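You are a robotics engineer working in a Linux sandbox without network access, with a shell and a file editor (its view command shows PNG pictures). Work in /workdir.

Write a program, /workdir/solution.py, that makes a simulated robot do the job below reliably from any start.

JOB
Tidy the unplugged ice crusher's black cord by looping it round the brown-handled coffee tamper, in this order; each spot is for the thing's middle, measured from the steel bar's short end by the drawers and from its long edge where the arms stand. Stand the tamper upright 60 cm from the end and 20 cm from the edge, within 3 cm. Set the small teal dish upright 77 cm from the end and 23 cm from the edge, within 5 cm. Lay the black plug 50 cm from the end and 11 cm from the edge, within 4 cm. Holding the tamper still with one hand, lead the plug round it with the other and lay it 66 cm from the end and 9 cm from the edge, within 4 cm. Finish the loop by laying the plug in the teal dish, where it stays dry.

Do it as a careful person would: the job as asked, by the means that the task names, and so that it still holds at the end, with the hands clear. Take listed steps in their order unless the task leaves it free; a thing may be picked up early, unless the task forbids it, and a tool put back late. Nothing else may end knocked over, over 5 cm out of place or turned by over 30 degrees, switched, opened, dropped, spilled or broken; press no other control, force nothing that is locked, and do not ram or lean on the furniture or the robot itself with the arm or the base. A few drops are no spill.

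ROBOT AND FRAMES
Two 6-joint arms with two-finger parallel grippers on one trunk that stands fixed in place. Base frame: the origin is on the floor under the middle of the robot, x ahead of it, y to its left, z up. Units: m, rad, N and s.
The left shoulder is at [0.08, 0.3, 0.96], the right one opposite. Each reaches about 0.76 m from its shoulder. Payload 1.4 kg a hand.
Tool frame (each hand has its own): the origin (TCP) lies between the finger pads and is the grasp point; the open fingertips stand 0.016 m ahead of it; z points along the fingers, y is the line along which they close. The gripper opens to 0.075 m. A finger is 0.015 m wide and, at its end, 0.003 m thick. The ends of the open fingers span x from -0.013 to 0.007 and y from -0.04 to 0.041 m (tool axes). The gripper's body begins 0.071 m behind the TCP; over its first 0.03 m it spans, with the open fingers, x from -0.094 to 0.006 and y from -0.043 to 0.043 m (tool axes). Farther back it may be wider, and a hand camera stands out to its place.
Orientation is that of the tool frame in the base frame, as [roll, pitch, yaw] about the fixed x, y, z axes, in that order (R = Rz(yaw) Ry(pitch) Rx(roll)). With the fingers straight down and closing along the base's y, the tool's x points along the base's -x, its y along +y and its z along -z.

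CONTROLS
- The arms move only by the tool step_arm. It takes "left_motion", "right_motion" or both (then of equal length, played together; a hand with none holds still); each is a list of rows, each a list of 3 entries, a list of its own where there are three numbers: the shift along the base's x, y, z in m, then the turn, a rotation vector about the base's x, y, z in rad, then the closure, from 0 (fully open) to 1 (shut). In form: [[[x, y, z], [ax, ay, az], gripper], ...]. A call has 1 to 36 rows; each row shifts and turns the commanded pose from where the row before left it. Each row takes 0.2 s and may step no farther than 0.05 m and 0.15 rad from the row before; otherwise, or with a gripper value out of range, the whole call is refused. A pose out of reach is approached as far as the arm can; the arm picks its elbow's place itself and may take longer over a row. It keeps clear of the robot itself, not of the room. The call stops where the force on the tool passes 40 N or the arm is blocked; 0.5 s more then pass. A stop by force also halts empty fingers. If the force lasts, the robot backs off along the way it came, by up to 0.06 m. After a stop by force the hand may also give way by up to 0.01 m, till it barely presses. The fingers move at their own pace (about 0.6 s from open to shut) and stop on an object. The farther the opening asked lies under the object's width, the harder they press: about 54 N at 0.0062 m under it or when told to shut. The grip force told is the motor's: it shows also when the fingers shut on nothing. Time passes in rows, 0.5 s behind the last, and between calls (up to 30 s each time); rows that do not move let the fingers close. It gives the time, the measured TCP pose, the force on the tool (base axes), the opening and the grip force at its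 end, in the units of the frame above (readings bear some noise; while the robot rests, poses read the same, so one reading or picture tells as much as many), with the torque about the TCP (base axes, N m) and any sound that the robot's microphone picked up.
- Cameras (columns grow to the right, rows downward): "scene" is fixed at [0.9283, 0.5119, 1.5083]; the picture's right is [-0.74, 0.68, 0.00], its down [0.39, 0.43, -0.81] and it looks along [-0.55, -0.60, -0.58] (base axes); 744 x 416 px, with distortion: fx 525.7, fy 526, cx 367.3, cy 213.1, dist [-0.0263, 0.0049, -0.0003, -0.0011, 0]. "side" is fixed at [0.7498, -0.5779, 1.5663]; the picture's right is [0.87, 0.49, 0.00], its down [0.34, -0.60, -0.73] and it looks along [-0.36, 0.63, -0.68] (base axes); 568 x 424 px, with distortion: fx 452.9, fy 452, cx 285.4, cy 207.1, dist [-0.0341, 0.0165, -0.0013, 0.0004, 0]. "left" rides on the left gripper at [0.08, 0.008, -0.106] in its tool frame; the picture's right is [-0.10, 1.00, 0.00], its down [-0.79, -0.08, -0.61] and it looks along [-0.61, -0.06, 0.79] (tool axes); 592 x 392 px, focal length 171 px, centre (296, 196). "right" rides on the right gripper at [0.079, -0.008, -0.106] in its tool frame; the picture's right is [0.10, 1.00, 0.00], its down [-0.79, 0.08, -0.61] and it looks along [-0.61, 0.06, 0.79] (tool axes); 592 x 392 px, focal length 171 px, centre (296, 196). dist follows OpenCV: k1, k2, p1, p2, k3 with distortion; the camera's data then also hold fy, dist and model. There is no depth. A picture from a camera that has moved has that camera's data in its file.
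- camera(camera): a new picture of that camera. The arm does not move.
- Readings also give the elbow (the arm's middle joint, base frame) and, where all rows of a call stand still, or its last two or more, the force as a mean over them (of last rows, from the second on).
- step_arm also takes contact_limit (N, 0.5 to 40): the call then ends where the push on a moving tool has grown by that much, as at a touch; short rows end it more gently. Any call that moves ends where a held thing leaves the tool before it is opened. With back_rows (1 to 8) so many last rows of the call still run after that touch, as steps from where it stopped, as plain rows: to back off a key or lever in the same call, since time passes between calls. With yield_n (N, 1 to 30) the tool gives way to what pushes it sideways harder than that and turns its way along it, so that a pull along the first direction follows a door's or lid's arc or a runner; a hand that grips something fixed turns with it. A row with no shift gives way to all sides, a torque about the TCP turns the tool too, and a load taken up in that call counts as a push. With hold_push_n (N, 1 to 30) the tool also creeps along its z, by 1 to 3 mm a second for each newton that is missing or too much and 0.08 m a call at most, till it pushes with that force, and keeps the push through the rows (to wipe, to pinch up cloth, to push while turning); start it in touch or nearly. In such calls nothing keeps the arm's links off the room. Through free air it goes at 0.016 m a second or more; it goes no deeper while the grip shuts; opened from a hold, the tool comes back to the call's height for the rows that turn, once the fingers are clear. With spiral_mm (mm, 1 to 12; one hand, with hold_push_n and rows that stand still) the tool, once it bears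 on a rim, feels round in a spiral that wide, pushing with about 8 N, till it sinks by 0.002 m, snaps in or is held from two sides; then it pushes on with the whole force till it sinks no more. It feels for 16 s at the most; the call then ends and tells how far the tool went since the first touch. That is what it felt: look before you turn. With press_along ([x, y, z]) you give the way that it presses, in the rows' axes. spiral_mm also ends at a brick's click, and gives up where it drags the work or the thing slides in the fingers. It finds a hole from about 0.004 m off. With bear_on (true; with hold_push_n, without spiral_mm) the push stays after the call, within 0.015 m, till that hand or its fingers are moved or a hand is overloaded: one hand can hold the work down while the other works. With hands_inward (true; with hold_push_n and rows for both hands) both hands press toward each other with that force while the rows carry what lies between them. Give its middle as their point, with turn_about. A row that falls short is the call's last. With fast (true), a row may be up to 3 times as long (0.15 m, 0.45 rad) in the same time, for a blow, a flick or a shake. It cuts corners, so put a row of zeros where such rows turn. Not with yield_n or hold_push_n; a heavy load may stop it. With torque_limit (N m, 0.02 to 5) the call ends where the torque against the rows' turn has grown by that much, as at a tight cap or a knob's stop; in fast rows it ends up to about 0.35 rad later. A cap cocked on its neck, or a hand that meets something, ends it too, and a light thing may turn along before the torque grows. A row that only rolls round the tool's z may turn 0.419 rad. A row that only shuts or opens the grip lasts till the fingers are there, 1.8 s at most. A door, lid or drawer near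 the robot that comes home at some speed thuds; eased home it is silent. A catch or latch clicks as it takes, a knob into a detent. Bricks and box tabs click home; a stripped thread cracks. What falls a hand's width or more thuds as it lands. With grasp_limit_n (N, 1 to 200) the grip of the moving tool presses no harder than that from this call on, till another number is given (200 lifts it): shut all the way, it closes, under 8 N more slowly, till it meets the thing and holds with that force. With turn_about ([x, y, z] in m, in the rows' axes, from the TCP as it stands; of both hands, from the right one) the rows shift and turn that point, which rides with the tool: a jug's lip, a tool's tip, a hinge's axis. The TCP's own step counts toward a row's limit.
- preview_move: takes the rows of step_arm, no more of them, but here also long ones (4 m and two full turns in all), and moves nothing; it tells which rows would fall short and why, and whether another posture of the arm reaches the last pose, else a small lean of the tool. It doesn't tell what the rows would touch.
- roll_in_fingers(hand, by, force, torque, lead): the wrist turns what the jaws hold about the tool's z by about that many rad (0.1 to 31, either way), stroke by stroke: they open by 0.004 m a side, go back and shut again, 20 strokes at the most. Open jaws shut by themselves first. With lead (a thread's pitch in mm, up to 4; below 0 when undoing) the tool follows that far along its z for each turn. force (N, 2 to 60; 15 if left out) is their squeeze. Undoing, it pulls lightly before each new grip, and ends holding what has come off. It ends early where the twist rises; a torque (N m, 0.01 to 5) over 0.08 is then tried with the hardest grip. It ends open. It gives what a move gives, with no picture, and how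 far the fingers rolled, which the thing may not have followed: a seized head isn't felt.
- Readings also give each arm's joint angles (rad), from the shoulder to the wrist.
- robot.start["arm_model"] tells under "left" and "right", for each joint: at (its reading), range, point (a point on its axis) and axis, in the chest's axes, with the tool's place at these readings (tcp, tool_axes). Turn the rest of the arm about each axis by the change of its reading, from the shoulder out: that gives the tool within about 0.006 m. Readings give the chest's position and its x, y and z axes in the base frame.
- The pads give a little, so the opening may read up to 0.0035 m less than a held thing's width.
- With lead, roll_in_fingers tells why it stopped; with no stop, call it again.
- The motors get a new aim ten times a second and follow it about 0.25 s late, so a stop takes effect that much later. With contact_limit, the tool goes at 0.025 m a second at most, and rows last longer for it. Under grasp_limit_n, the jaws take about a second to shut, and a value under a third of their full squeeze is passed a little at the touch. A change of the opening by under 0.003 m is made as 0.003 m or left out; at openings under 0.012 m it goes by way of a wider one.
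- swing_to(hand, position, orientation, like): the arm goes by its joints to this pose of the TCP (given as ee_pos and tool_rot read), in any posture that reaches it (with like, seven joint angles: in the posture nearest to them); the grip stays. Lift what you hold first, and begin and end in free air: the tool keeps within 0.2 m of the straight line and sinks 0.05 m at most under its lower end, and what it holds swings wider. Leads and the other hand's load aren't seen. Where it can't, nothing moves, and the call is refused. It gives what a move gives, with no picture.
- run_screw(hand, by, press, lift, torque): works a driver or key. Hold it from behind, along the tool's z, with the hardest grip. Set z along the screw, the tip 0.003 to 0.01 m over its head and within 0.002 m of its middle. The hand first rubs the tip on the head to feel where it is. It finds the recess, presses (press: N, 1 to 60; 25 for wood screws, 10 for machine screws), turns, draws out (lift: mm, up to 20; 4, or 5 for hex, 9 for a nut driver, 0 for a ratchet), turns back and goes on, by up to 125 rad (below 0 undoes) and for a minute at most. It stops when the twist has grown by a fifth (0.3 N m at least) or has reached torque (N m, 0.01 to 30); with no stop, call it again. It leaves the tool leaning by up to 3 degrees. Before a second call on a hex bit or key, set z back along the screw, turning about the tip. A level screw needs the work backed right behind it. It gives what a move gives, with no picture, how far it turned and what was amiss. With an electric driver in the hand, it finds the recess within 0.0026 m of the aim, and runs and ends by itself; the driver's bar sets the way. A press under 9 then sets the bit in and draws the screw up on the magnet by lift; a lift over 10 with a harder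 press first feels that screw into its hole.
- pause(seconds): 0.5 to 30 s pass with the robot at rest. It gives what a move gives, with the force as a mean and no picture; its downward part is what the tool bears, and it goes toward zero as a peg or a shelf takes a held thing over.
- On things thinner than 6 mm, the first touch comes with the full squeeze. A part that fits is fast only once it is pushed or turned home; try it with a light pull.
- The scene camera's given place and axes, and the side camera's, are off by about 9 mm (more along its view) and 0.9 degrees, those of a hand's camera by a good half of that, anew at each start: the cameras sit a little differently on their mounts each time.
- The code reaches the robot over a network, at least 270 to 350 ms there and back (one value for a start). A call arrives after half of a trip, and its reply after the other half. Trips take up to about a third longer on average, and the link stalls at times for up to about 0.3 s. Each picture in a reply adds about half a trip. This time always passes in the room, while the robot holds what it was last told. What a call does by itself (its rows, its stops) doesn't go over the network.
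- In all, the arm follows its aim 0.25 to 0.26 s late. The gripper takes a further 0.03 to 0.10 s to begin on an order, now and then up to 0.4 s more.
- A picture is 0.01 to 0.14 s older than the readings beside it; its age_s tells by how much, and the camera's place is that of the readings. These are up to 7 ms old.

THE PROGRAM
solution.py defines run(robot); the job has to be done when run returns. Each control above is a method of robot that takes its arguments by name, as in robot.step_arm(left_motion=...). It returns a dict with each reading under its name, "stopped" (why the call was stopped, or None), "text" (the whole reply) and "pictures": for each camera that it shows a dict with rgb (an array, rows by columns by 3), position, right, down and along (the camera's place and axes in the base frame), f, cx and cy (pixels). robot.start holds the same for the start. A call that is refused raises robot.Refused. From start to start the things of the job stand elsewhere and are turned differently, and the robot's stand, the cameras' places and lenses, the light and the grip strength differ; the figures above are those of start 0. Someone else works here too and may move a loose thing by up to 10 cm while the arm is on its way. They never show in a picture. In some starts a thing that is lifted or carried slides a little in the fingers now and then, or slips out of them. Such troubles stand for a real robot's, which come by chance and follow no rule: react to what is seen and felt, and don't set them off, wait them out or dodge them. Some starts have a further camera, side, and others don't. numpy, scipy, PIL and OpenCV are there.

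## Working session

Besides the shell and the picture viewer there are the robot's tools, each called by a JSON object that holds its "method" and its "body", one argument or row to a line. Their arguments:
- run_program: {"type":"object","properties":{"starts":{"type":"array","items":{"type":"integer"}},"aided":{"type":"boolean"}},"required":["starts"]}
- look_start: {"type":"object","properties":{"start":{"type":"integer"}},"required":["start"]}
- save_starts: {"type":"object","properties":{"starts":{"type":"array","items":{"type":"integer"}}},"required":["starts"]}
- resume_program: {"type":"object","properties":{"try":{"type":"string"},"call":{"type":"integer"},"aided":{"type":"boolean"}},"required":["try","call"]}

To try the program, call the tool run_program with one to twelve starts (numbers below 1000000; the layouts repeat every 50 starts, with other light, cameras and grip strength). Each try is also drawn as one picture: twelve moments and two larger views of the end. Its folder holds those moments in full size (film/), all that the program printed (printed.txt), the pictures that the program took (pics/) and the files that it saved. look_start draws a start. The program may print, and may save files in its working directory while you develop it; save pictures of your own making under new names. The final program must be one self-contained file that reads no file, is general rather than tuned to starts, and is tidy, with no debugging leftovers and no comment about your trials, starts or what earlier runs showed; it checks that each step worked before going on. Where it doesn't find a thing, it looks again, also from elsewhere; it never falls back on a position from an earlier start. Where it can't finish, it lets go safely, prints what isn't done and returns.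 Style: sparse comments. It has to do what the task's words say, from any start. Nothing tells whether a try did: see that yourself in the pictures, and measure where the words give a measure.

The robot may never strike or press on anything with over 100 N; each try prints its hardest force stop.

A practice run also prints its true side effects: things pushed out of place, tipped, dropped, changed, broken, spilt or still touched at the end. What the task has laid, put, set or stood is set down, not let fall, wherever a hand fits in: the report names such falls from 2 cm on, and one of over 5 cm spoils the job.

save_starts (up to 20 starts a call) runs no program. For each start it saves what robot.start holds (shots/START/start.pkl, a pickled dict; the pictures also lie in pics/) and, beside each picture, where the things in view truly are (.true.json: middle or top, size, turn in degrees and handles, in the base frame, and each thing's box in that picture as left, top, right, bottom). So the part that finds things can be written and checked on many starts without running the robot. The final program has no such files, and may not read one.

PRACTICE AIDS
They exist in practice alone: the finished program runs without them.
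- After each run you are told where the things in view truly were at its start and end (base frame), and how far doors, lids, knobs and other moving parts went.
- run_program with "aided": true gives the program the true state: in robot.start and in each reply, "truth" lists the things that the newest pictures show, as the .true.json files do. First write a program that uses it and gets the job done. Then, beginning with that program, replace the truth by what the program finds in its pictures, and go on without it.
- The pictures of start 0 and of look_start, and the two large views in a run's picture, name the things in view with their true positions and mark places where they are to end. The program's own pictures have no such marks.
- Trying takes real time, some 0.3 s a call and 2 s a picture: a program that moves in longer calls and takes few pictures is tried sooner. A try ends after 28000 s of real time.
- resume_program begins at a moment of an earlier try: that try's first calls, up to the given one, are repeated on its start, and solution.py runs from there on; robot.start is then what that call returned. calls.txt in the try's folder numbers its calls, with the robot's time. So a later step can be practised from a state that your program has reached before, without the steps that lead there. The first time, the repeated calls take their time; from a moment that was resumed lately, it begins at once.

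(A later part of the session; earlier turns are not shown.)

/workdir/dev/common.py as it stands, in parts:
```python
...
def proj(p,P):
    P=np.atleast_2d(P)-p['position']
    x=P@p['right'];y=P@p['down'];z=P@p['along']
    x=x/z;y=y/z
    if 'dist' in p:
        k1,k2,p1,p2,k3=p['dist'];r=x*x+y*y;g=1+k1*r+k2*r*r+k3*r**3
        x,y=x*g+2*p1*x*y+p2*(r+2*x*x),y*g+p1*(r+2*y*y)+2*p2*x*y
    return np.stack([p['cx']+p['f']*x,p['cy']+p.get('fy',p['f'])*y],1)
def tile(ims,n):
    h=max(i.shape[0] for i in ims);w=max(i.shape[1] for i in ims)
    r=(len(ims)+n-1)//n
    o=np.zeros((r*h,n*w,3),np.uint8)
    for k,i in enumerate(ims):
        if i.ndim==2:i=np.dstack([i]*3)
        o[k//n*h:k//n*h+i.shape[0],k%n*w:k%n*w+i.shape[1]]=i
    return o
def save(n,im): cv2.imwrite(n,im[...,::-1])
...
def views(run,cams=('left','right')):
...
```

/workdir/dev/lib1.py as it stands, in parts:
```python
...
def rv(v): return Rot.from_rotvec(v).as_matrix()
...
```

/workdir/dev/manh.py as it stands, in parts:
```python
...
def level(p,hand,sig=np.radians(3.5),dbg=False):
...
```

```bash
cd /workdir; cat dev/aided3.py dev/devlog.py dev/common.py dev/manh.py dev/sil.py dev/fing.py dev/seq.py dev/track.py
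```

```text
NAMES={'tamper':'coffee tamper','dish':'olive dish','plug':'ice crusher plug','jigger':'copper jigger'}
_E=[None]
class Eyes:
    def __init__(s,rig,world):
        LOG('start',None,0,rig.robot.start);s.rig,s.world=rig,world;_E[0]=s;s.first=True;s.update()
    def update(s,names=NAMES):
        c=_TRUTH['steel bar top']['top'];w=s.world
        w.lip,w.end=c[0]-.36,c[1]-1.143; w.crusher=np.array([c[0]-.045,c[1]-.55,TOP])
        for n in names:
            if NAMES[n] not in _TRUTH: continue
            t=_TRUTH[NAMES[n]];th=Thing(n,np.r_[t['centre'][:2],TOP])
            if n=='plug':
                y=np.radians(t['yaw']);th.axes=yawed(y);th.middle=np.array(t['centre'])+[0,0,.010 if t['tilt']<30 else .004]
                if n in w.things: old=w.things[n].twist
                else: old=np.radians(min(THTAB.values(),key=lambda v:apart(v[:2],th.at[:2]))[2])
                th.twist=old+wrap(y-np.pi/2-old)
            w.things[n]=th
    def look(s,arm,*names):
        s.rig.picture(arm.side);s.update(names or NAMES)
    def vantage(s,arm,at): return Planner(s.world,s.rig.arms).vantage(arm,at)
def SEE(sub=None):
    s=_E[0];tag=_TAG[0]
    if sub: _TAG[0]=tag+' '+sub
    s.rig.picture('scene');_TAG[0]=tag
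    if sub: return
    o=s.world.spot((0,0));f=lambda n:((np.array(_TRUTH[NAMES[n]]['centre'])-o)*1000).round().astype(int)
    t=_TRUTH['ice crusher plug'];a=(tag,*f('plug'),'th',round(np.degrees(s.world.things['plug'].twist)),'tilt',t['tilt'],*(('tamper',*f('tamper')[:2],'dish',*f('dish')[:2]) if tag=='S5' else ()))
    print(*a);NOTE(*a)

import pickle, time
_LOG=[]; _TRUTH={}; _OUT=open('notes.txt','w'); _LAST=[None]
def LOG(kind,who,n,reply):
    for t in reply.get('truth') or []: _TRUTH[t['name']]=t
    if kind=='pic': _LOG.append((_TAG[0],reply,_LAST[0]))
    else:
        _LAST[0]={k:v for k,v in reply.items() if k not in('pictures','arm_model')}
        if kind=='start': _LOG.append(('start',reply,_LAST[0]))
        extra=[l for l in reply['text'].split('\n') if not l.startswith(('left_','right_','clock','chest','left joints','right joints','pictures'))]
        if who: NOTE(' ',kind,who,n,'t',reply['clock'],reply[who+'_ee_pos'],'F',reply[who+'_force'],'w',reply[who+'_gripper_width'],reply[who+'_grip_force'],reply['stopped'] or '',*extra)
_TAG=['']
def NOTE(*a):
    print(*[np.round(x,3) if isinstance(x,(np.ndarray,float)) else x for x in a],file=_OUT,flush=True)
def TAG(t): _TAG[0]=t; NOTE('==',t)
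def DUMP(): pickle.dump(_LOG,open('log.pkl','wb'))
import pickle, json, glob, os, numpy as np, cv2
def load(i):
    d=f'/workdir/shots/{i}'
    s=pickle.load(open(d+'/start.pkl','rb'))
    T={}
    for f in glob.glob(d+'/pics/*.true.json'):
        for t in json.load(open(f))['things']: T[t['name']]=t
    return s,T
def proj(p,P):
    P=np.atleast_2d(P)-p['position']
    x=P@p['right'];y=P@p['down'];z=P@p['along']
    x=x/z;y=y/z
    if 'dist' in p:
        k1,k2,p1,p2,k3=p['dist'];r=x*x+y*y;g=1+k1*r+k2*r*r+k3*r**3
        x,y=x*g+2*p1*x*y+p2*(r+2*x*x),y*g+p1*(r+2*y*y)+2*p2*x*y
    return np.stack([p['cx']+p['f']*x,p['cy']+p.get('fy',p['f'])*y],1)
def tile(ims,n):
    h=max(i.shape[0] for i in ims);w=max(i.shape[1] for i in ims)
    r=(len(ims)+n-1)//n
    o=np.zeros((r*h,n*w,3),np.uint8)
    for k,i in enumerate(ims):
        if i.ndim==2:i=np.dstack([i]*3)
        o[k//n*h:k//n*h+i.shape[0],k%n*w:k%n*w+i.shape[1]]=i
    return o
def save(n,im): cv2.imwrite(n,im[...,::-1])
def ortho(p,x0,x1,y0,y1,res,z=0.9):
    xs=np.arange(x1,x0,-res);ys=np.arange(y1,y0,-res)
    X,Y=np.meshgrid(xs,ys,indexing='ij')
    P=np.stack([X.ravel(),Y.ravel(),np.full(X.size,z)],1)
    u=proj(p,P).astype(np.float32)
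    u[(P-p['position'])@p['along']<0.01]=-1
    return cv2.remap(p['rgb'],u[:,0].reshape(X.shape),u[:,1].reshape(X.shape),cv2.INTER_LINEAR)
def views(run,cams=('left','right')):
    out=[]
    for d in sorted(glob.glob(f'/workdir/runs/{run}'+('' if 'start' in run else '*'))):
        L=pickle.load(open(d+'/log.pkl','rb')); T={}
        for e in L:
            for t in e[1].get('truth') or []: T.setdefault(t['name'],t)
        for k,e in enumerate(L):
            r=e[1]
            T=dict(T)
            for t in r.get('truth') or []: T[t['name']]=t
            for c,p in r['pictures'].items():
                if c in cams: out.append(dict(run=os.path.basename(d),k=k,tag=e[0],cam=c,pic=p,T=T,last=e[2]))
    return out
PROF={'coffee tamper':[(0,.0275),(.010,.0275),(.012,.012),(.03,.010),(.065,.0165),(.075,.0165),(.088,.011)],
 'olive dish':[(0,.028),(.037,.045)],'copper jigger':[(0,.019),(.032,.008),(.086,.023)]}
def draw(p,T,sc=1,im=None,EX=.36,EY=1.14):
    if im is None: im=cv2.resize(p['rgb'],None,fx=sc,fy=sc,interpolation=cv2.INTER_CUBIC)
    def line(P,col):
        ok=(P-p['position'])@p['along']>.02
        if ok.sum()<2: return
        u=(proj(p,P[ok])+.5)*sc-.5
        cv2.polylines(im,[np.round(np.clip(u,-5000,5000)*16).astype(np.int32)],False,col,1,cv2.LINE_AA,4)
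    a=np.linspace(0,2*np.pi,40)
    for n,pr in PROF.items():
        if n in T:
            c=T[n]['centre']
            for z,r in (pr[0],pr[-1]): line(np.stack([c[0]+r*np.cos(a),c[1]+r*np.sin(a),0*a+z+.9],1),(0,255,0))
    c=np.array(T['steel bar top']['top']);t=np.linspace(0,1,50)[:,None]
    line(c+[-EX,-EY,0]+t*[0,2,0],(0,255,255));line(c+[-EX,-EY,0]+t*[2*EX,0,0],(0,255,255));line(c+[EX,-EY,0]+t*[0,2,0],(0,255,255))
    if 'ice crusher plug' in T:
        q=np.array(T['ice crusher plug']['centre']);line(q+(t-.5)*[0,0,.043],(255,0,255))
    return im
import sys; sys.path.insert(0,'/workdir/dev')
from common import *
from lib1 import *
import time
def hand_mask(shape):
    m=np.zeros(shape[:2],np.uint8)
    cv2.fillPoly(m,[np.array([(255,168),(150,268),(150,300),(215,392),(385,392),(448,300),(448,268),(340,168),(325,250),(270,250)])],1)
    return m>0
def rays(p,uv):
    K=np.array([[p['f'],0,p['cx']],[0,p.get('fy',p['f']),p['cy']],[0,0,1]])
    n=cv2.undistortPoints(np.asarray(uv,float).reshape(-1,1,2),K,np.array(p.get('dist',np.zeros(5)),float)).reshape(-1,2)
    return unit(n[:,:1]*p['right']+n[:,1:]*p['down']+p['along'])
def segments(p,hand):
    g=cv2.cvtColor(p['rgb'],cv2.COLOR_RGB2GRAY).astype(np.float32)
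    g=(255*((g+4)/259)**.6).astype(np.uint8)
    s=cv2.createLineSegmentDetector().detect(g)[0].reshape(-1,2,2)
    L=np.linalg.norm(s[:,0]-s[:,1],axis=1)
    ok=L>10
    if hand:
        m=hand_mask(g.shape); mid=s.mean(1).astype(int)
        ok&=~m[np.clip(mid[:,1],0,g.shape[0]-1),np.clip(mid[:,0],0,g.shape[1]-1)]
    return s[ok],L[ok]
def level(p,hand,sig=np.radians(3.5),dbg=False):
    s,L=segments(p,hand)
    a,b=rays(p,s[:,0]),rays(p,s[:,1])
    n=unit(np.cross(a,b)); mid=unit(a+b)
    lever=np.sqrt(np.maximum(1-mid**2,.02))
    w=np.minimum(L,80)
    tol=np.maximum(.35/L,.004)[:,None]*lever+.002
    g=np.linspace(-2.6,2.6,15)*sig
    G=np.stack(np.meshgrid(g,g,g),-1).reshape(-1,3)
    def score(G,extra):
        N=np.einsum('gij,nj->gni',rv(G),n)
        e=(N**2/(tol**2+extra**2)).min(-1)
        return (np.exp(-.5*e)@w)-8*(G**2).sum(1)/sig**2
    sc=score(G,.25*sig)
    best=None
    for d in G[np.argsort(-sc)[:6]]:
        for extra in np.geomspace(.3*sig,.001,10):
            N=n@rv(d).T; t2=tol**2+extra**2
            k=(N**2/t2).argmin(1); i=np.arange(len(n))
            r=N[i,k]; J=np.cross(N,np.eye(3)[k]); W=1/t2[i,k]/(1+r**2/t2[i,k]/2)**2
            H=J.T@(J*W[:,None])+np.eye(3)/sig**2
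            d=d-np.linalg.solve(H,J.T@(W*r)+d/sig**2)
        v=score(d[None],.002)[0]
        if best is None or v>best[0]: best=(v,d,np.sqrt(np.diag(np.linalg.inv(H))),k,r**2/t2[i,k]<4)
    q=dict(p);R=rv(best[1])
    for k in('right','down','along'): q[k]=R@p[k]
    q['d']=best[1];q['sd']=best[2]
    if dbg: q['seg']=(s,best[3],best[4])
    return q
if __name__=='__main__':
    V=views('006_start')
    for v in V:
        t=time.time();q=level(v['pic'],True,dbg=True);v['q']=q
        R=Rot.from_euler('xyz',v['last'][v['cam']+'_tool_rot']).as_matrix()
        if v['cam']=='right' and '12' not in v['run']: print(v['run'],v['k'],v['cam'],np.degrees(q['d']).round(1),'tool',np.degrees(q['d']@R).round(1),np.degrees(q['sd']).round(2),len(q['seg'][0]),q['seg'][2].sum(),round(time.time()-t,2))
    V=[v for v in V if v['run']=='006_start7']
    ims=[]
    for v in [V[i] for i in(2,3,4,5,9,13)]:
        im=draw(v['q'],v['T'],1.25)
        for s,k,ok in zip(*v['q']['seg']):
            if ok: cv2.line(im,tuple((s[0]*1.25).astype(int)),tuple((s[1]*1.25).astype(int)),[(255,0,0),(255,255,0),(80,80,255)][k],1)
        ims.append(im[::-1,::-1][60:])
    save('/workdir/view/m.png',tile(ims,2))
import sys; sys.path.insert(0,'/workdir/dev')
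from prof import *
from scipy import ndimage as ndi, optimize
TOP=.9
def lathe(prof):
    a=np.linspace(0,2*np.pi,32,endpoint=False)
    rings=[np.c_[r*np.cos(a),r*np.sin(a),np.full(32,z)] for z,r in prof]
    return [np.vstack(p) for p in zip(rings,rings[1:])]
SH={'coffee tamper':lathe([(0,.0275),(.014,.0275),(.014,.013),(.038,.011),(.068,.018),(.088,.011)]),
'olive dish':lathe([(0,.028),(.037,.045)]),'copper jigger':lathe([(0,.02),(.033,.011),(.086,.023)])}
def outline(p,parts,n=80):
    U=[proj(p,P) for P in parts]; lo=np.vstack(U).min(0); s=200/np.ptp(np.vstack(U),axis=0).max()
    m=np.zeros((210,210),np.uint8)
    for u in U: cv2.fillConvexPoly(m,cv2.convexHull(np.round(((u-lo)*s+4)*16).astype(np.int32)),1,8,4)
    c=max(cv2.findContours(m,cv2.RETR_EXTERNAL,cv2.CHAIN_APPROX_NONE)[0],key=len)[:,0].astype(float)
    c=ndi.gaussian_filter1d(c,2,axis=0,mode='wrap');t=np.roll(c,-2,0)-np.roll(c,2,0)
    i=np.linspace(0,len(c),n,endpoint=False).astype(int)
    return (c[i]-4)/s+lo,np.arctan2(t[i,1],t[i,0])+np.pi/2
def edges(p,tau=.03):
    L=np.log(cv2.GaussianBlur(p['rgb'].astype(np.float32),(0,0),.8)+20)
    gx=cv2.Sobel(L,cv2.CV_32F,1,0)/8;gy=cv2.Sobel(L,cv2.CV_32F,0,1)/8
    xx,yy,xy=(gx*gx).mean(2),(gy*gy).mean(2),(gx*gy).mean(2)
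    nrm=cv2.dilate(xx+yy,np.ones((5,5)))+tau**2
    return np.dstack([(xx-yy)/nrm,2*xy/nrm])
def samp(E,u):
    return cv2.remap(E,u[None,:,0].astype(np.float32),u[None,:,1].astype(np.float32),cv2.INTER_LINEAR)[0]
HM=hand_mask((392,592))
def truecam(v):
    q=v['q'];E=edges(q);E[HM]=0
    items=[]
    for n in SH:
        c=np.array(v['T'][n]['centre'])*[1,1,0]+[0,0,TOP]
        if (c-q['position'])@q['along']<.05: continue
        u,a=outline(q,[P+c for P in SH[n]])
        ok=(u[:,0]>0)&(u[:,0]<591)&(u[:,1]>0)&(u[:,1]<391)
        if ok.mean()<.8 or HM[u[ok,1].astype(int),u[ok,0].astype(int)].mean()>.3: continue
        r=rays(q,u); mid=c+[0,0,.03]-q['position']
        P=q['position']+r*(mid@mid/(r@mid))[:,None]
        items.append((P,np.c_[np.cos(2*a),np.sin(2*a)]))
    if len(items)<2: return None
    P=np.vstack([i[0] for i in items]);C=np.vstack([i[1] for i in items])
    def f(d,E): return -(samp(E,proj(q,P-d))*C).sum(1).mean()
    Eb=cv2.GaussianBlur(E,(0,0),1.5)
    g=np.arange(-.015,.016,.003);G=np.stack(np.meshgrid(g,g,g),-1).reshape(-1,3)
    d=G[np.argmin([f(d,Eb) for d in G])]
    for EE in(Eb,E):
        r=optimize.minimize(f,d,args=(EE,),method='Nelder-Mead',options=dict(initial_simplex=d+np.vstack([np.zeros(3),np.eye(3)*.002]),xatol=1e-4));d=r.x
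    return d,-r.fun,len(items)
def edgepos(q,T):
    E=edges(q);E[HM]=0;c=np.array(T['steel bar top']['top']);out=[]
    for ax in(0,1):
        offs=np.arange(-.03,.03,.001);sc=[]
        for o in offs:
            t=np.linspace(0,1,100)[:,None]
            P=c+[-.36+o,-1.14,0]+t*[0,1.2,0] if ax==0 else c+[-.36,-1.14+o,0]+t*[.7,0,0]
            P=P[(P-q['position'])@q['along']>.03]
            if len(P)<5: sc.append(0);continue
            u=proj(q,P);d=u[-1]-u[0];n=unit(np.array([-d[1],d[0]]))
            L=np.log(cv2.cvtColor(q['rgb'],cv2.COLOR_RGB2GRAY).astype(np.float32)+20);L[HM]=np.nan
            ok=(u[:,0]>3)&(u[:,0]<588)&(u[:,1]>3)&(u[:,1]<388)
            sc.append(abs(np.nanmean(samp(L,u[ok]+n)-samp(L,u[ok]-n))) if ok.sum()>20 else 0)
        sc=np.nan_to_num(sc);out.append(round(offs[np.argmax(sc)]*1000) if max(sc)>.1 else None)
    return out
if __name__=='__main__':
    V=views('006_start')
    for run in sorted({v['run'] for v in V}):
      for h in('left','right'):
        for v in V:
            if v['run']!=run or v['cam']!=h or v['k']==0: continue
            v['q']=fix(v);r=truecam(v)
            if r and r[1]>.35:
                R=Rot.from_euler('xyz',v['last'][h+'_tool_rot']).as_matrix()
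                v['q']['position']=v['q']['position']+r[0]
                print(run[4:],h[0],v['k'],'d',(r[0]*1000).round().astype(int),'tool',(r[0]@R*1000).round().astype(int),round(r[1],2),r[2],'rot',np.degrees(v['q']['d']@R).round(1),edgepos(v['q'],v['T']))
import sys; sys.path.insert(0,'/workdir/dev')
from sil import *
V=views('006_start')
ims=[]
for run in sorted({v['run'] for v in V}):
  for h in('left','right'):
    W=[v for v in V if v['run']==run and v['cam']==h and v['k']>0]
    im=np.mean([v['pic']['rgb']**.5 for v in W],0);im=np.clip(im*19,0,255).astype(np.uint8)
    v=W[0];p=v['pic'];R=Rot.from_euler('xyz',v['last'][h+'_tool_rot']).as_matrix();P=np.array(v['last'][h+'_ee_pos'])
    print(run,h,((p['position']-P)@R).round(4),(p['right']@R).round(3),(p['along']@R).round(3))
    sc=2.2;im=cv2.resize(im,None,fx=sc,fy=sc,interpolation=cv2.INTER_CUBIC)
    for X in[(0,0,0),(0,.0375,.016),(0,-.0375,.016),(.007,.0375,-.06),(.007,-.0375,-.06)]:
        u=(proj(p,P+R@X)[0]+.5)*sc-.5;cv2.circle(im,tuple(np.round(u).astype(int)),2,(0,255,0),-1)
    ims.append(im[int(150*sc):int(330*sc),int(140*sc):int(460*sc)])
save('/workdir/view/m.png',tile(ims,2))
import sys,re; sys.path.insert(0,'/workdir/dev')
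from common import *
# seq.py CAMS N TAGREGEX RUN...
cams=sys.argv[1].split(',');n=int(sys.argv[2]);pat=sys.argv[3];ims=[];W=1500//n;H=int(W*.8)
for run in sys.argv[4:]:
  V=views(run,cams)
  for k,v in enumerate(V):
    if not re.fullmatch(pat,v['tag']) or (k+1<len(V) and V[k+1]['tag']==v['tag']): continue
    T=v['T'];c=np.array(T['steel bar top']['top'])+[-.375,-1.143,0]
    u=proj(v['pic'],c+[.13,.55,.03])[0];d=np.linalg.norm(v['pic']['position']-c-[.2,.62,0]);h=int(.27*v['pic']['f']/d)
    im=cv2.getRectSubPix(v['pic']['rgb'],(2*h,int(1.6*h)),tuple(u));im=cv2.resize(im,(W,H),interpolation=cv2.INTER_CUBIC)
    im=(255*(im/255.)**.75).astype(np.uint8)
    cv2.putText(im,f"{v['run'].split('start')[1]} {v['tag'][:22]}",(5,14),0,.45,(255,255,0),1);ims.append(im)
  ims+=[ims[-1]*0]*(-len(ims)%n)
save('/workdir/view/m.png',tile(ims,n))
import sys,re; sys.path.insert(0,'/workdir/dev')
from common import *
# track.py RUN NAME...: truth changes per picture
L=pickle.load(open(f'/workdir/runs/{sys.argv[1]}/log.pkl','rb'));last={};o=None
for k,(tag,r,_) in enumerate(L):
    for t in r.get('truth') or []:
        if t['name']=='steel bar top': o=np.array(t['top'])+[-.375,-1.143,0]
    for t in r.get('truth') or []:
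        if any(t['name'].endswith(n) for n in sys.argv[2:]):
            v=np.r_[(t['centre']-o)*1000,t['yaw'],t['tilt']].round().astype(int)
            if t['name'] not in last or abs(v-last[t['name']]).max()>3: print(k,tag,t['name'][-7:],*v,end=' | ');last[t['name']]=v
print()
```

```bash
cd /workdir; cat runs/022_start55/notes.txt | cut -c1-220 | tail -50; echo; cat runs/022_start55/printed.txt | tail -20; ls runs/022_start55 runs/022_start55/pics | head -100
```

```text
  step right 3 t 308.7 [0.4459, -0.2049, 0.9874] F [2.3, 2.1, 1.1] w 0.075 0.1  stops so far: 2
  step right 3 t 310.7 [0.4458, -0.205, 0.9873] F [2.2, 1.9, 1.4] w 0.075 0.0  stops so far: 2
  step right 4 t 312.3 [0.4659, -0.2038, 0.9615] F [0.6, 1.7, 2.2] w 0.075 0.0  stops so far: 2
  step right 3 t 313.8 [0.4822, -0.2028, 0.9289] F [-4.4, 0.1, 0.9] w 0.075 0.1  stops so far: 2
  step right 1 t 314.9 [0.483, -0.2027, 0.9286] F [-3.4, -0.8, 0.6] w 0.075 0.1  stops so far: 2
  step right 1 t 315.9 [0.4838, -0.2026, 0.9296] F [-4.7, -0.4, -0.9] w 0.075 0.1  stops so far: 2
  step right 3 t 318.0 [0.486, -0.2017, 0.9328] F [-3.0, -0.5, 0.1] w 0.0 44.1  stops so far: 2
  step right 3 t 320.5 [0.4869, -0.2017, 0.9339] F [-3.4, -0.4, -0.8] w 0.075 0.1  stops so far: 2
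  step right 6 t 322.6 [0.4459, -0.2071, 0.9758] F [-0.8, -0.9, -3.0] w 0.075 0.0  stops so far: 2
  step right 3 t 324.1 [0.4458, -0.207, 0.9758] F [-0.8, -1.2, -2.0] w 0.075 0.0  stops so far: 2
twists [-24. -24. -44. -24. -24. -24.] lean [0. 0. 0. 0. 0. 0.] 2.93
plan plug right 2.93 tilt 56.0 y [0.071 0.964 0.255]
  step right 1 t 326.3 [0.4383, -0.2039, 0.9879] F [0.9, -0.4, -1.1] w 0.075 0.1  stops so far: 2
  step right 3 t 328.4 [0.4383, -0.2038, 0.9879] F [0.8, -1.3, -2.0] w 0.075 0.0  stops so far: 2
  step right 4 t 330.1 [0.455, -0.2007, 0.9605] F [-2.7, -0.2, -1.0] w 0.075 0.1  stops so far: 2
  step right 3 t 331.6 [0.4763, -0.2001, 0.9317] F [-3.9, 1.1, 2.5] w 0.075 0.0  stops so far: 2
  step right 3 t 333.5 [0.48, -0.1997, 0.935] F [-0.6, 0.9, 1.7] w 0.0 42.3  stops so far: 2
  step right 3 t 335.9 [0.4783, -0.2001, 0.9332] F [-0.7, -0.4, 0.6] w 0.075 0.0  stops so far: 2
  step right 6 t 337.9 [0.4354, -0.206, 0.9715] F [3.3, 0.3, -2.0] w 0.075 0.1  stops so far: 2
  step right 3 t 339.4 [0.4351, -0.2056, 0.9723] F [0.7, -0.4, -2.9] w 0.075 0.0  stops so far: 2
twists [-27. -27. -47. -27. -27. -27.] lean [0. 0. 0. 0. 0. 0.] 2.992
plan plug right 2.992 tilt 56.0 y [0.092 0.955 0.283]
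  step right 1 t 341.4 [0.4452, -0.1993, 0.9899] F [-3.4, -1.8, -1.7] w 0.075 0.1  stops so far: 2
  step right 3 t 343.5 [0.4453, -0.1992, 0.99] F [-3.2, -1.7, -1.5] w 0.075 0.0  stops so far: 2
  step right 4 t 345.1 [0.4677, -0.1967, 0.9585] F [-0.3, 0.5, 2.5] w 0.075 0.0  stops so far: 2
  step right 3 t 346.6 [0.4859, -0.1948, 0.9319] F [-0.2, -0.1, 2.7] w 0.075 0.1  stops so far: 2
  step right 3 t 348.5 [0.4863, -0.1945, 0.9319] F [-0.4, 0.4, 2.0] w 0.0 43.0  stops so far: 2
  step right 3 t 351.1 [0.4863, -0.1947, 0.9317] F [-0.5, -0.5, 1.7] w 0.075 0.1  stops so far: 2
  step right 6 t 353.2 [0.4446, -0.2012, 0.9726] F [-0.1, 0.5, -1.8] w 0.075 0.1  stops so far: 2
  step right 3 t 354.6 [0.4447, -0.2011, 0.9727] F [-0.1, -1.1, -1.9] w 0.075 0.0  stops so far: 2
twists [-34. -34. -44. -14. -14. -14.] lean [0. 0. 0. 0. 0. 0.] 2.941
plan plug right 2.941 tilt 56.0 y [0.323 0.928 0.183]
  step right 3 t 357.1 [0.4531, -0.1718, 0.9859] F [-4.2, -4.6, -2.6] w 0.075 0.1  stops so far: 2
  step right 3 t 359.0 [0.4532, -0.1717, 0.986] F [-2.8, -2.1, -1.9] w 0.075 0.0  stops so far: 2
  step right 4 t 360.7 [0.4759, -0.1748, 0.9559] F [-2.9, -1.0, -0.4] w 0.075 0.1  stops so far: 2
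  step right 3 t 362.1 [0.4942, -0.1792, 0.9299] F [-0.8, 0.5, 2.1] w 0.075 0.0  stops so far: 2
  step right 3 t 364.0 [0.4963, -0.178, 0.9306] F [-1.6, 0.2, 0.9] w 0.0 39.7  stops so far: 2
  step right 3 t 366.4 [0.4964, -0.1782, 0.9305] F [-1.1, 0.2, 0.3] w 0.075 0.0  stops so far: 2
  step right 6 t 368.4 [0.4541, -0.1726, 0.9686] F [0.2, -1.0, -2.3] w 0.075 0.0  stops so far: 2
  step right 3 t 369.9 [0.4542, -0.1725, 0.9687] F [0.2, -1.6, -2.0] w 0.075 0.2  stops so far: 2
twists [-34. -34. -44. -14. -14. -14.] lean [0. 0. 0. 0. 0. 0.] 2.936
plan plug right 2.936 tilt 56.0 y [0.323 0.928 0.183]
  step right 1 t 372.0 [0.4497, -0.1681, 0.9804] F [0.8, -1.7, -3.1] w 0.075 0.1  stops so far: 2
  step right 3 t 374.0 [0.4491, -0.1686, 0.9802] F [0.3, -0.3, -1.7] w 0.075 0.1  stops so far: 2
  step right 3 t 375.4 [0.4711, -0.1725, 0.9631] F [0.0, 0.6, 4.0] w 0.075 0.1  stops so far: 2
  step right 4 t 377.1 [0.4883, -0.1777, 0.9276] F [-0.5, 0.9, 3.2] w 0.075 0.1  stops so far: 2
  step right 3 t 378.9 [0.4888, -0.1779, 0.9269] F [-1.1, -0.8, 1.2] w 0.0 40.7  stops so far: 2
  step right 3 t 381.5 [0.4892, -0.1778, 0.9271] F [0.2, -0.1, 1.6] w 0.075 0.0  stops so far: 2
  step right 6 t 383.6 [0.4469, -0.171, 0.9668] F [0.8, -0.1, -3.4] w 0.075 0.1  stops so far: 2
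  step right 3 t 385.0 [0.4477, -0.1705, 0.968] F [0.9, -1.2, -2.4] w 0.075 0.0  stops so far: 2

start 247 502 19 th 279 tilt 29
hand0 68 754 19 th 59 tilt 30
bend 82 571 19 th -48 tilt 31
S3 110 494 19 th -33 tilt 31
missed plug 0.0
missed plug 0.0
missed plug 0.0
missed plug 0.0
missed plug 0.0
missed plug 0.0
Not done: the plug could not be gripped
runs/022_start55:
calls.txt
film
film.png
log.pkl
notes.txt
pics
printed.txt
solution.py

runs/022_start55/pics:
000_left.json
000_left.png
000_right.json
000_right.png
000_scene.json
000_scene.png
000_side.json
000_side.png
006_left.json
006_left.png
007_right.json
007_right.png
008_scene.json
008_scene.png
010_right.json
010_right.png
014_left.json
014_left.png
020_left.json
020_left.png
028_scene.json
028_scene.png
033_left.json
033_left.png
037_right.json
037_right.png
043_right.json
043_right.png
054_scene.json
054_scene.png
059_right.json
059_right.png
060_scene.json
060_scene.png
062_right.json
062_right.png
066_left.json
066_left.png
074_left.json
074_left.png
078_scene.json
078_scene.png
088_scene.json
088_scene.png
102_scene.json
102_scene.png
106_left.json
106_left.png
110_right.json
110_right.png
112_right.json
112_right.png
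113_scene.json
113_scene.png
115_left.json
115_left.png
121_left.json
121_left.png
128_scene.json
128_scene.png
132_left.json
132_left.png
135_left.json
135_left.png
142_left.json
142_left.png
148_scene.json
148_scene.png
152_left.json
152_left.png
154_left.json
154_left.png
157_right.json
157_right.png
162_right.json
162_right.png
169_scene.json
169_scene.png
173_right.json
173_right.png
174_scene.json
174_scene.png
176_right.json
176_right.png
178_left.json
178_left.png
184_left.json
184_left.png
186_right.json
```

```bash
cd /workdir; cat > dev/lastpics.py <<'E'
import sys,re; sys.path.insert(0,'/workdir/dev')
from common import *
# lastpics.py RUN CAMS TAGREGEX NCOL [slice]
V=[v for v in views(sys.argv[1],sys.argv[2].split(',')) if re.fullmatch(sys.argv[3],v['tag'])]
if len(sys.argv)>5: V=eval('V['+sys.argv[5]+']')
n=int(sys.argv[4]);ims=[]
for v in V:
    im=v['pic']['rgb']
    if v['cam'] in('left','right'): im=im[::-1,::-1][90:,70:-70]
    s=1500/n/im.shape[1]
    im=cv2.resize((255*(im/255.)**.75).astype(np.uint8),None,fx=s,fy=s,interpolation=cv2.INTER_CUBIC)
    cv2.putText(im,f"{v['k']} {v['cam']} {v['tag']}",(5,14),0,.45,(255,255,0),1);ims.append(im)
save('/workdir/view/m.png',tile(ims,n))
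E
python3 dev/lastpics.py 022_start55 right S4 3 :6; python3 dev/track.py 022_start55 plug | tail -c 700
```

```text
g 68 754 19 149 30 | 16 bend er plug 72 755 20 142 34 | 17 bend taut er plug -78 637 40 44 34 | 18 bend push er plug 121 582 42 50 33 | 19 bend down er plug 95 566 19 43 33 | 20 bend er plug 82 571 19 42 31 | 34 S3 er plug 87 575 19 42 32 | 35 S3 down er plug 122 494 22 42 31 | 36 S3 er plug 110 494 19 57 31 | 42 S4 er plug 122 499 19 54 31 | 43 S4 er plug 81 491 19 65 31 | 45 S4 er plug 96 504 19 57 31 | 46 S4 er plug 72 493 19 66 31 | 48 S4 er plug 88 505 20 57 36 | 49 S4 er plug 82 498 19 63 31 | 51 S4 er plug 98 514 19 52 32 | 52 S4 er plug 90 513 19 56 31 | 54 S4 er plug 109 525 19 46 31 | 55 S4 er plug 85 515 19 56 31 | 57 S4 er plug 101 522 19 50 31 | 58 S4 er plug 94 513 19 55 31 | 
```

View /workdir/view/m.png

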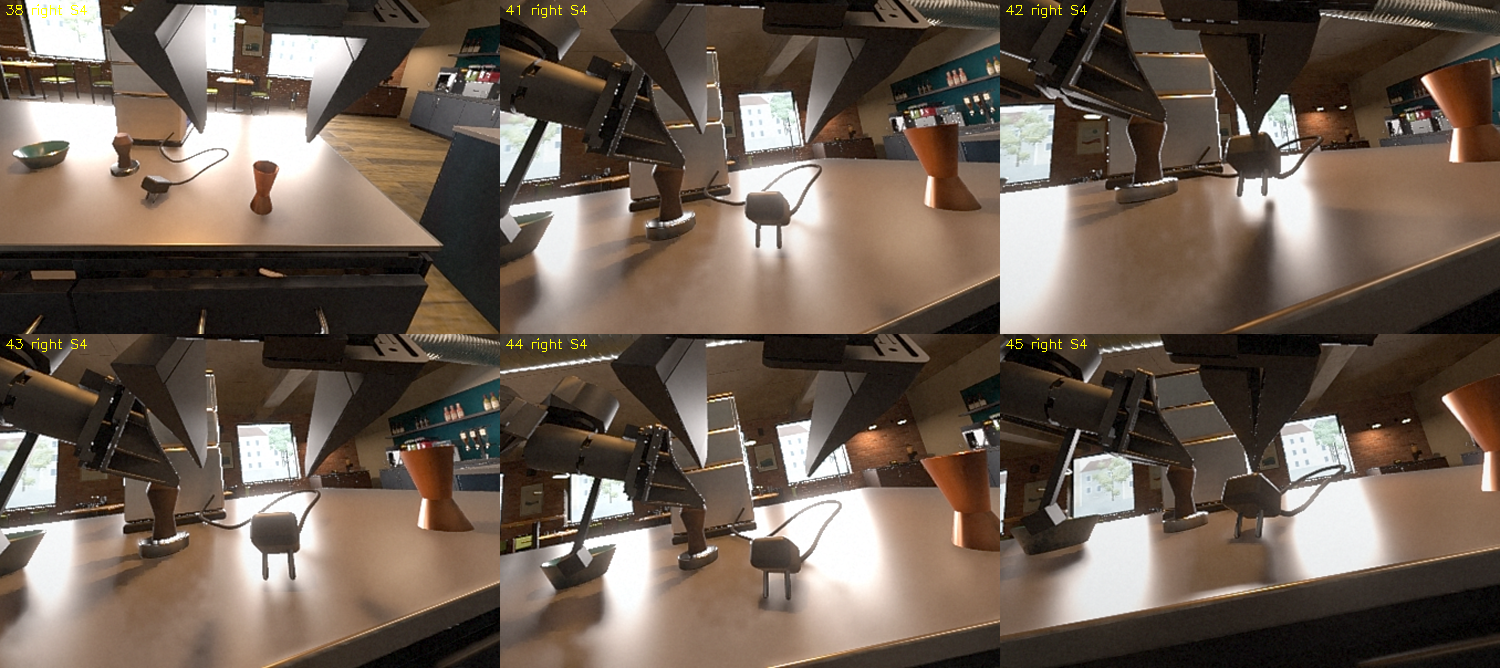

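```bash
cd /workdir; cat dev/prof.py; cat dev/lib1.py | head -30; cat dev/thtab.py | cut -c1-300; python3 - <<'E'
import sys; sys.path.insert(0,'dev')
from common import *
import collections
for r in ['006','007','008','009','010','011','012','013','014','017','018','019','020','021','022']:
    try:
        V=views(r+'_')
    except Exception as e:
        print(r,'err',e); continue
    print(r,collections.Counter(v['run'][9:] for v in V))
E
```

```text
import sys; sys.path.insert(0,'/workdir/dev')
from manh import *
V=views('006_start')
def fix(v):
    q=level(v['pic'],True)
    R=Rot.from_euler('xyz',v['last'][v['cam']+'_tool_rot']).as_matrix()
    W=np.array(v['last'][v['cam']+'_ee_pos'])+R@[-.044,0,-.166]
    q['position']=W+rv(q['d'])@(q['position']-W)
    return q
def bill(q,c,res=.0004,half=.06,z0=.88,z1=1.0):
    d=unit((c-q['position'])*[1,1,0]);l=np.cross(d,UP)
    a,z=np.meshgrid(np.arange(-half,half,res),np.arange(z1,z0,-res))
    P=c*[1,1,0]+a[...,None]*l+z[...,None]*UP
    u=proj(q,P.reshape(-1,3)).astype(np.float32)
    im=cv2.remap(q['rgb'],u[:,0].reshape(a.shape),u[:,1].reshape(a.shape),cv2.INTER_CUBIC)
    im=(255*(im/255.)**.6).astype(np.uint8)
    for k in range(0,im.shape[0],25):
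        im[k,:6]=255;im[-6:,k]=255
    return im
if __name__=='__main__':
  ims=[]
  for v in V: v['q']=fix(v)
  for n in('coffee tamper','olive dish','ice crusher plug','copper jigger'):
    C=[]
    for v in V:
        c=np.array(v['T'][n]['centre']);q=v['q'];u=proj(q,c)[0]
        if (c-q['position'])@q['along']>0 and 30<u[0]<560 and 30<u[1]<360 and not hand_mask((392,592))[int(u[1]),int(u[0])]:
            C.append(((c-q['position'])@q['along'],v))
    C.sort(key=lambda a:a[0])
    for d,v in C[:5]:
        c=np.array(v['T'][n]['centre']);im=bill(v['q'],c);e=v['q']['position']-c
        cv2.putText(im,f"D{np.hypot(*e[:2]):.2f} H{v['q']['position'][2]-.9:.2f}",(5,20),0,.5,(255,255,0),1);ims.append(im)
  save('/workdir/view/m.png',tile(ims,5))
import numpy as np, pickle, cv2
from scipy.spatial.transform import Rotation as Rot, Slerp
UP=np.array([0.,0,1])
def rv(v): return Rot.from_rotvec(v).as_matrix()
def tool(az, tilt, roll=0.0):
    a=np.radians(np.stack(np.broadcast_arrays(az,-np.asarray(tilt,float),-np.asarray(roll,float)),-1))
    return Rot.from_euler('ZYZ',a.reshape(-1,3)).as_matrix().reshape(a.shape[:-1]+(3,3))@np.diag([-1.,1,-1])
def unit(v): return v/np.linalg.norm(v,axis=-1,keepdims=True)
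def wrap(a): return (a+np.pi)%(2*np.pi)-np.pi
class Kin:
    def __init__(s,m,chest):
        idx=[0,1,3,4,5,6]
        s.at=np.array(m['at'])[idx]; s.rng=np.array(m['range'])[idx]
        pt=np.array(m['point'])[idx]+chest; ax=unit(np.array(m['axis'])[idx])
        tcp=np.array(m['tcp'])+chest; R=Rot.from_matrix(np.array(m['tool_axes']).T).as_matrix()
        w=pt[5]+ax[5]*((pt[4]-pt[5])@ax[5])
        s.base=pt[0]; s.wt=(w-tcp)@R
        s.off=np.linalg.norm((pt[1]-pt[0])[:2]); s.h=pt[1][2]
        s.l=[np.linalg.norm(a-b) for a,b in((pt[1],pt[2]),(pt[2],pt[3]),(pt[3],w))]
        s.sign=np.array([np.sign(ax[0][2]),-1,-1,-1,np.sign(ax[4]@np.cross(R[:,2],ax[1])),np.sign(ax[5]@R[:,2])])
        s.zero=s.angles(tcp,R)[0]
    def angles(s,p,R):
        w=p+R@s.wt; z=R[...,2]
        u=unit((w-s.base)*[1,1,0]); n=np.cross(UP,u)
        side=(z*n).sum(-1); d=unit(z-side[...,None]*n)
        wrist=w-s.l[2]*d
        sh=s.base*[1,1,0]+s.off*u+s.h*UP
        a,b=((wrist-sh)*u).sum(-1),(wrist-sh)[...,2]
        dist=np.hypot(a,b); l1,l2=s.l[:2]
        a1=np.arctan2(b,a)+np.arccos(np.clip((l1**2+dist**2-l2**2)/(2*l1*dist),-1,1))
THTAB={0: (0.594, -0.268, 63.0, 0.415), 1: (0.471, -0.355, 216.0, 0.429), 3: (0.616, -0.18, 324.0, 0.413), 4: (0.698, -0.321, 312.0, 0.407), 5: (0.652, -0.191, 279.0, 0.415), 6: (0.543, -0.351, 208.0, 0.429), 7: (0.6, -0.27, 34.0, 0.413), 8: (0.61, -0.111, 134.0, 0.437), 9: (0.515, -0.277, 90.0, 0.4
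006 Counter({'12': 20, '3': 20, '7': 20})
007 Counter({'9': 13})
008 Counter({'9': 10})
009 Counter({'0': 50, '9': 50})
010 Counter({'0': 6})
011 Counter({'9': 8})
012 Counter({'9': 4})
013 Counter({'9': 4})
014 Counter({'9': 17, '13': 16, '31': 11})
017 Counter({'0': 68, '13': 68})
018 Counter({'0': 70, '13': 70})
019 Counter({'3': 84, '31': 69, '12': 64, '17': 63, '5': 48, '1': 47})
020 Counter({'3': 60, '31': 41, '13': 39, '1': 38})
021 Counter({'20': 47, '81': 44, '17': 43, '74': 43, '0': 40, '10': 39, '62': 33, '55': 32})
022 Counter({'96': 49, '55': 48, '77': 39, '54': 2})
```

```bash
cd /workdir; python3 dev/lastpics.py 021_start10 left,right '.*' 5 2:; cat runs/021_start10/pics/006_left.json | head -50 | tr -d ' \n'; python3 - <<'E'
import sys; sys.path.insert(0,'dev')
from common import *
V=views('021_start10')
for t in V[3]['T'].values(): print(t)
E
```

```text
{"position":[0.2376,0.2774,1.1636],"right":[0.2529,0.966,0.0532],"down":[0.3508,-0.1427,0.9255],"along":[0.9017,-0.2155,-0.3751],"f":171.3,"cx":296.0,"cy":196.0,"age_s":0.029}{'name': 'coffee tamper', 'centre': [0.483, 0.141, 0.944], 'size': [0.055, 0.055, 0.088], 'yaw': -159.0, 'tilt': 0, 'foot_top_z': [0.9, 0.988]}
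{'name': 'steel bar top', 'top': [0.78, 0.45, 0.9], 'size': [2.1, 0.64], 'yaw': -90.0}
{'name': 'olive dish', 'centre': [0.548, 0.298, 0.918], 'size': [0.09, 0.09, 0.037], 'yaw': -54.0, 'tilt': 0, 'foot_top_z': [0.9, 0.937]}
{'name': 'ice crusher plug', 'centre': [0.675, -0.264, 0.921], 'size': [0.036, 0.04, 0.043], 'yaw': -111.0, 'tilt': 13, 'foot_top_z': [0.895, 0.947]}
{'name': 'copper jigger', 'centre': [0.5, -0.4, 0.943], 'size': [0.048, 0.046, 0.086], 'yaw': 90.0, 'tilt': 0, 'foot_top_z': [0.9, 0.986]}
{'name': 'ice crusher cord', 'centre': [0.617, -0.153, 0.915], 'corners': [[0.534, -0.151, 0.912], [0.646, -0.253, 0.925], [0.73, -0.17, 0.95], [0.636, -0.09, 0.903]], 'top_z': 0.95}
{'name': 'juice carton', 'centre': [0.512, 0.121, 0.596], 'size': [0.071, 0.071, 0.233], 'yaw': -93.0, 'tilt': 0, 'foot_top_z': [0.48, 0.713]}
{'name': 'spoon drawer', 'centre': [0.623, -0.4, 0.722], 'handles': [[0.366, -0.4, 0.792]], 'moves': 'slides', 'axis': [-1.0, 0.0, 0.0], 'now': 0.0, 'shut_open': [0.0, 0.46]}
{'name': 'ice maker flap', 'centre': [0.391, 0.665, 0.671], 'handles': [[0.346, 0.665, 0.745]], 'moves': 'turns', 'axis': [0.0, -1.0, 0.0], 'pivot': [0.39, 0.665, 0.562], 'now': -0.0, 'shut_open': [0.0, 95.0]}
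{'name': 'teaspoon', 'centre': [0.492, -0.275, 0.692], 'size': [0.14, 0.029, 0.014], 'yaw': -78.0, 'tilt': 0, 'foot_top_z': [0.685, 0.699], 'handles': [[0.488, -0.256, 0.692]]}
{'name': 'ice crusher', 'centre': [0.845, -0.1, 1.06], 'size': [0.184, 0.23, 0.32], 'yaw': 90.0, 'tilt': 0, 'foot_top_z': [0.9, 1.22]}
{'name': 'crushed ice bin', 'centre': [0.889, -0.1, 0.973], 'size': [0.165, 0.162, 0.11], 'yaw': 90.0, 'tilt': 0, 'foot_top_z': [0.918, 1.028]}
{'name': 'ice crusher hopper drawer', 'centre': [0.877, -0.1, 1.161], 'handles': [[0.988, -0.1, 1.175]], 'moves': 'slides', 'axis': [1.0, 0.0, 0.0], 'now': 0.0, 'shut_open': [0.0, 0.17]}
{'name': 'ice crusher switch', 'centre': [0.963, -0.045, 1.079], 'handles': [[0.97, -0.045, 1.077]], 'moves': 'turns', 'axis': [0.0, -1.0, 0.0], 'pivot': [0.95, -0.045, 1.085], 'now': -0.0, 'shut_open': [0.0, 44.0]}
{'name': 'lid', 'centre': [0.515, 0.238, 0.711], 'size': [0.027, 0.027, 0.011], 'yaw': -92.0, 'tilt': 0, 'foot_top_z': [0.705, 0.716]}
```

View /workdir/view/m.png

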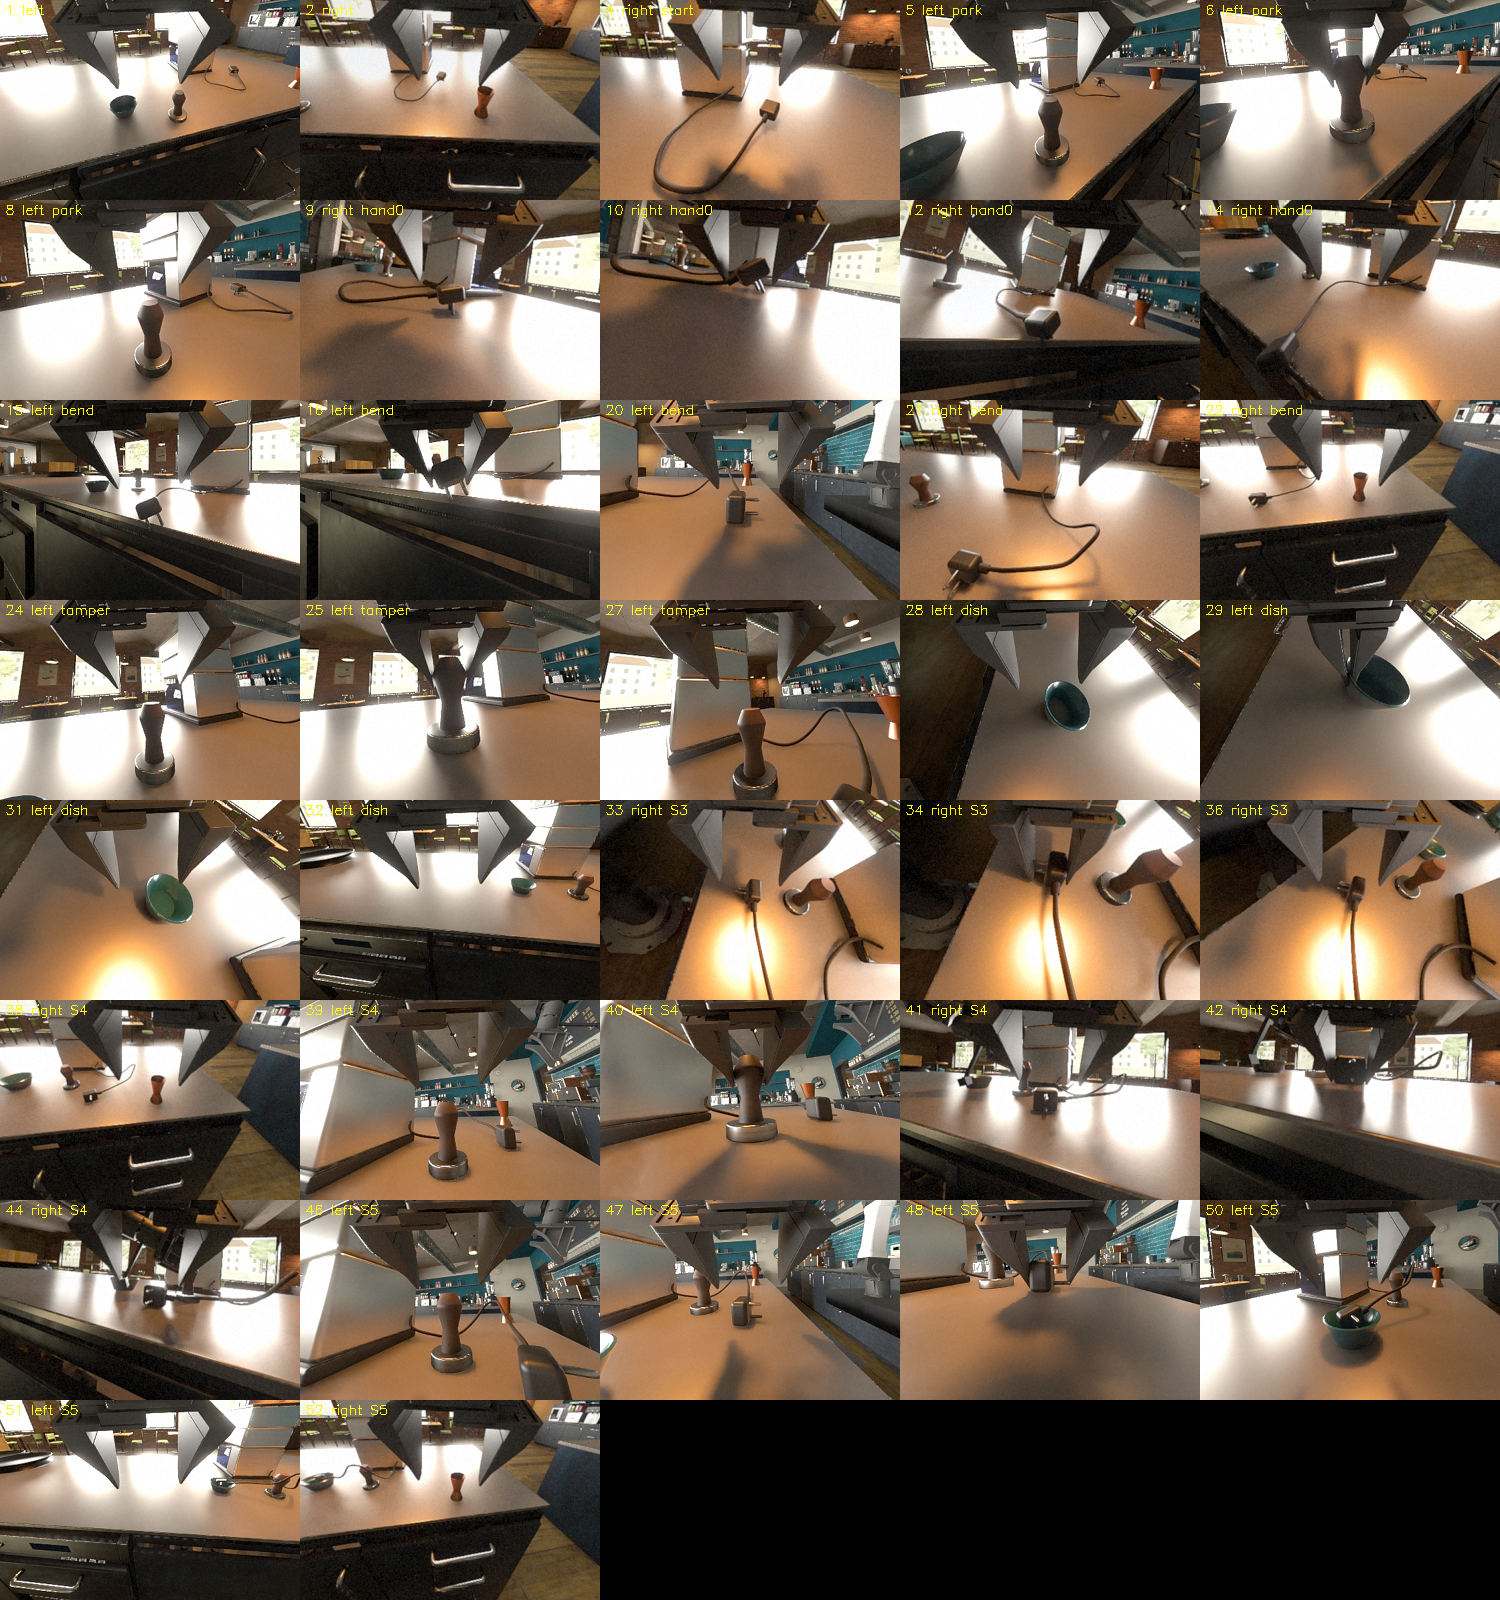

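```bash
cd /workdir; cat > dev/p1.py <<'E'
import sys; sys.path.insert(0,'/workdir/dev')
from manh import *
V=[v for r in('020_','021_','022_') for v in views(r) if v['k']>0 and v['last'][v['cam']+'_gripper_width']>.07 and 'ice crusher plug' in v['T']]
C=[]
for v in V:
    c=np.array(v['T']['ice crusher plug']['centre']);q=v['pic'];u=proj(q,c)[0];d=(c-q['position'])@q['along']
    if 0.05<d<.16 and 230<u[0]<360 and 80<u[1]<190: C.append((d,v))
print(len(C))
ims=[]
for d,v in C[::max(1,len(C)//30)][:30]:
    q=level(v['pic'],True);R=Rot.from_euler('xyz',v['last'][v['cam']+'_tool_rot']).as_matrix()
    W=np.array(v['last'][v['cam']+'_ee_pos'])+R@[-.044,0,-.166];q['position']=W+rv(q['d'])@(q['position']-W)
    t=v['T']['ice crusher plug'];u=proj(q,np.array(t['centre'])+[0,0,.006])[0]
    im=cv2.getRectSubPix(q['rgb'],(100,84),tuple(u))[::-1,::-1];im=cv2.resize((255*(im/255.)**.6).astype(np.uint8),None,fx=2.5,fy=2.5,interpolation=cv2.INTER_CUBIC)
    cv2.putText(im,f"{v['run'][9:]} {v['k']} t{t['tilt']} {t['foot_top_z']}",(5,14),0,.42,(255,255,0),1);ims.append(im)
save('/workdir/view/m.png',tile(ims,6))
E
OMP_NUM_THREADS=1 python3 dev/p1.py
```

```text
13
```

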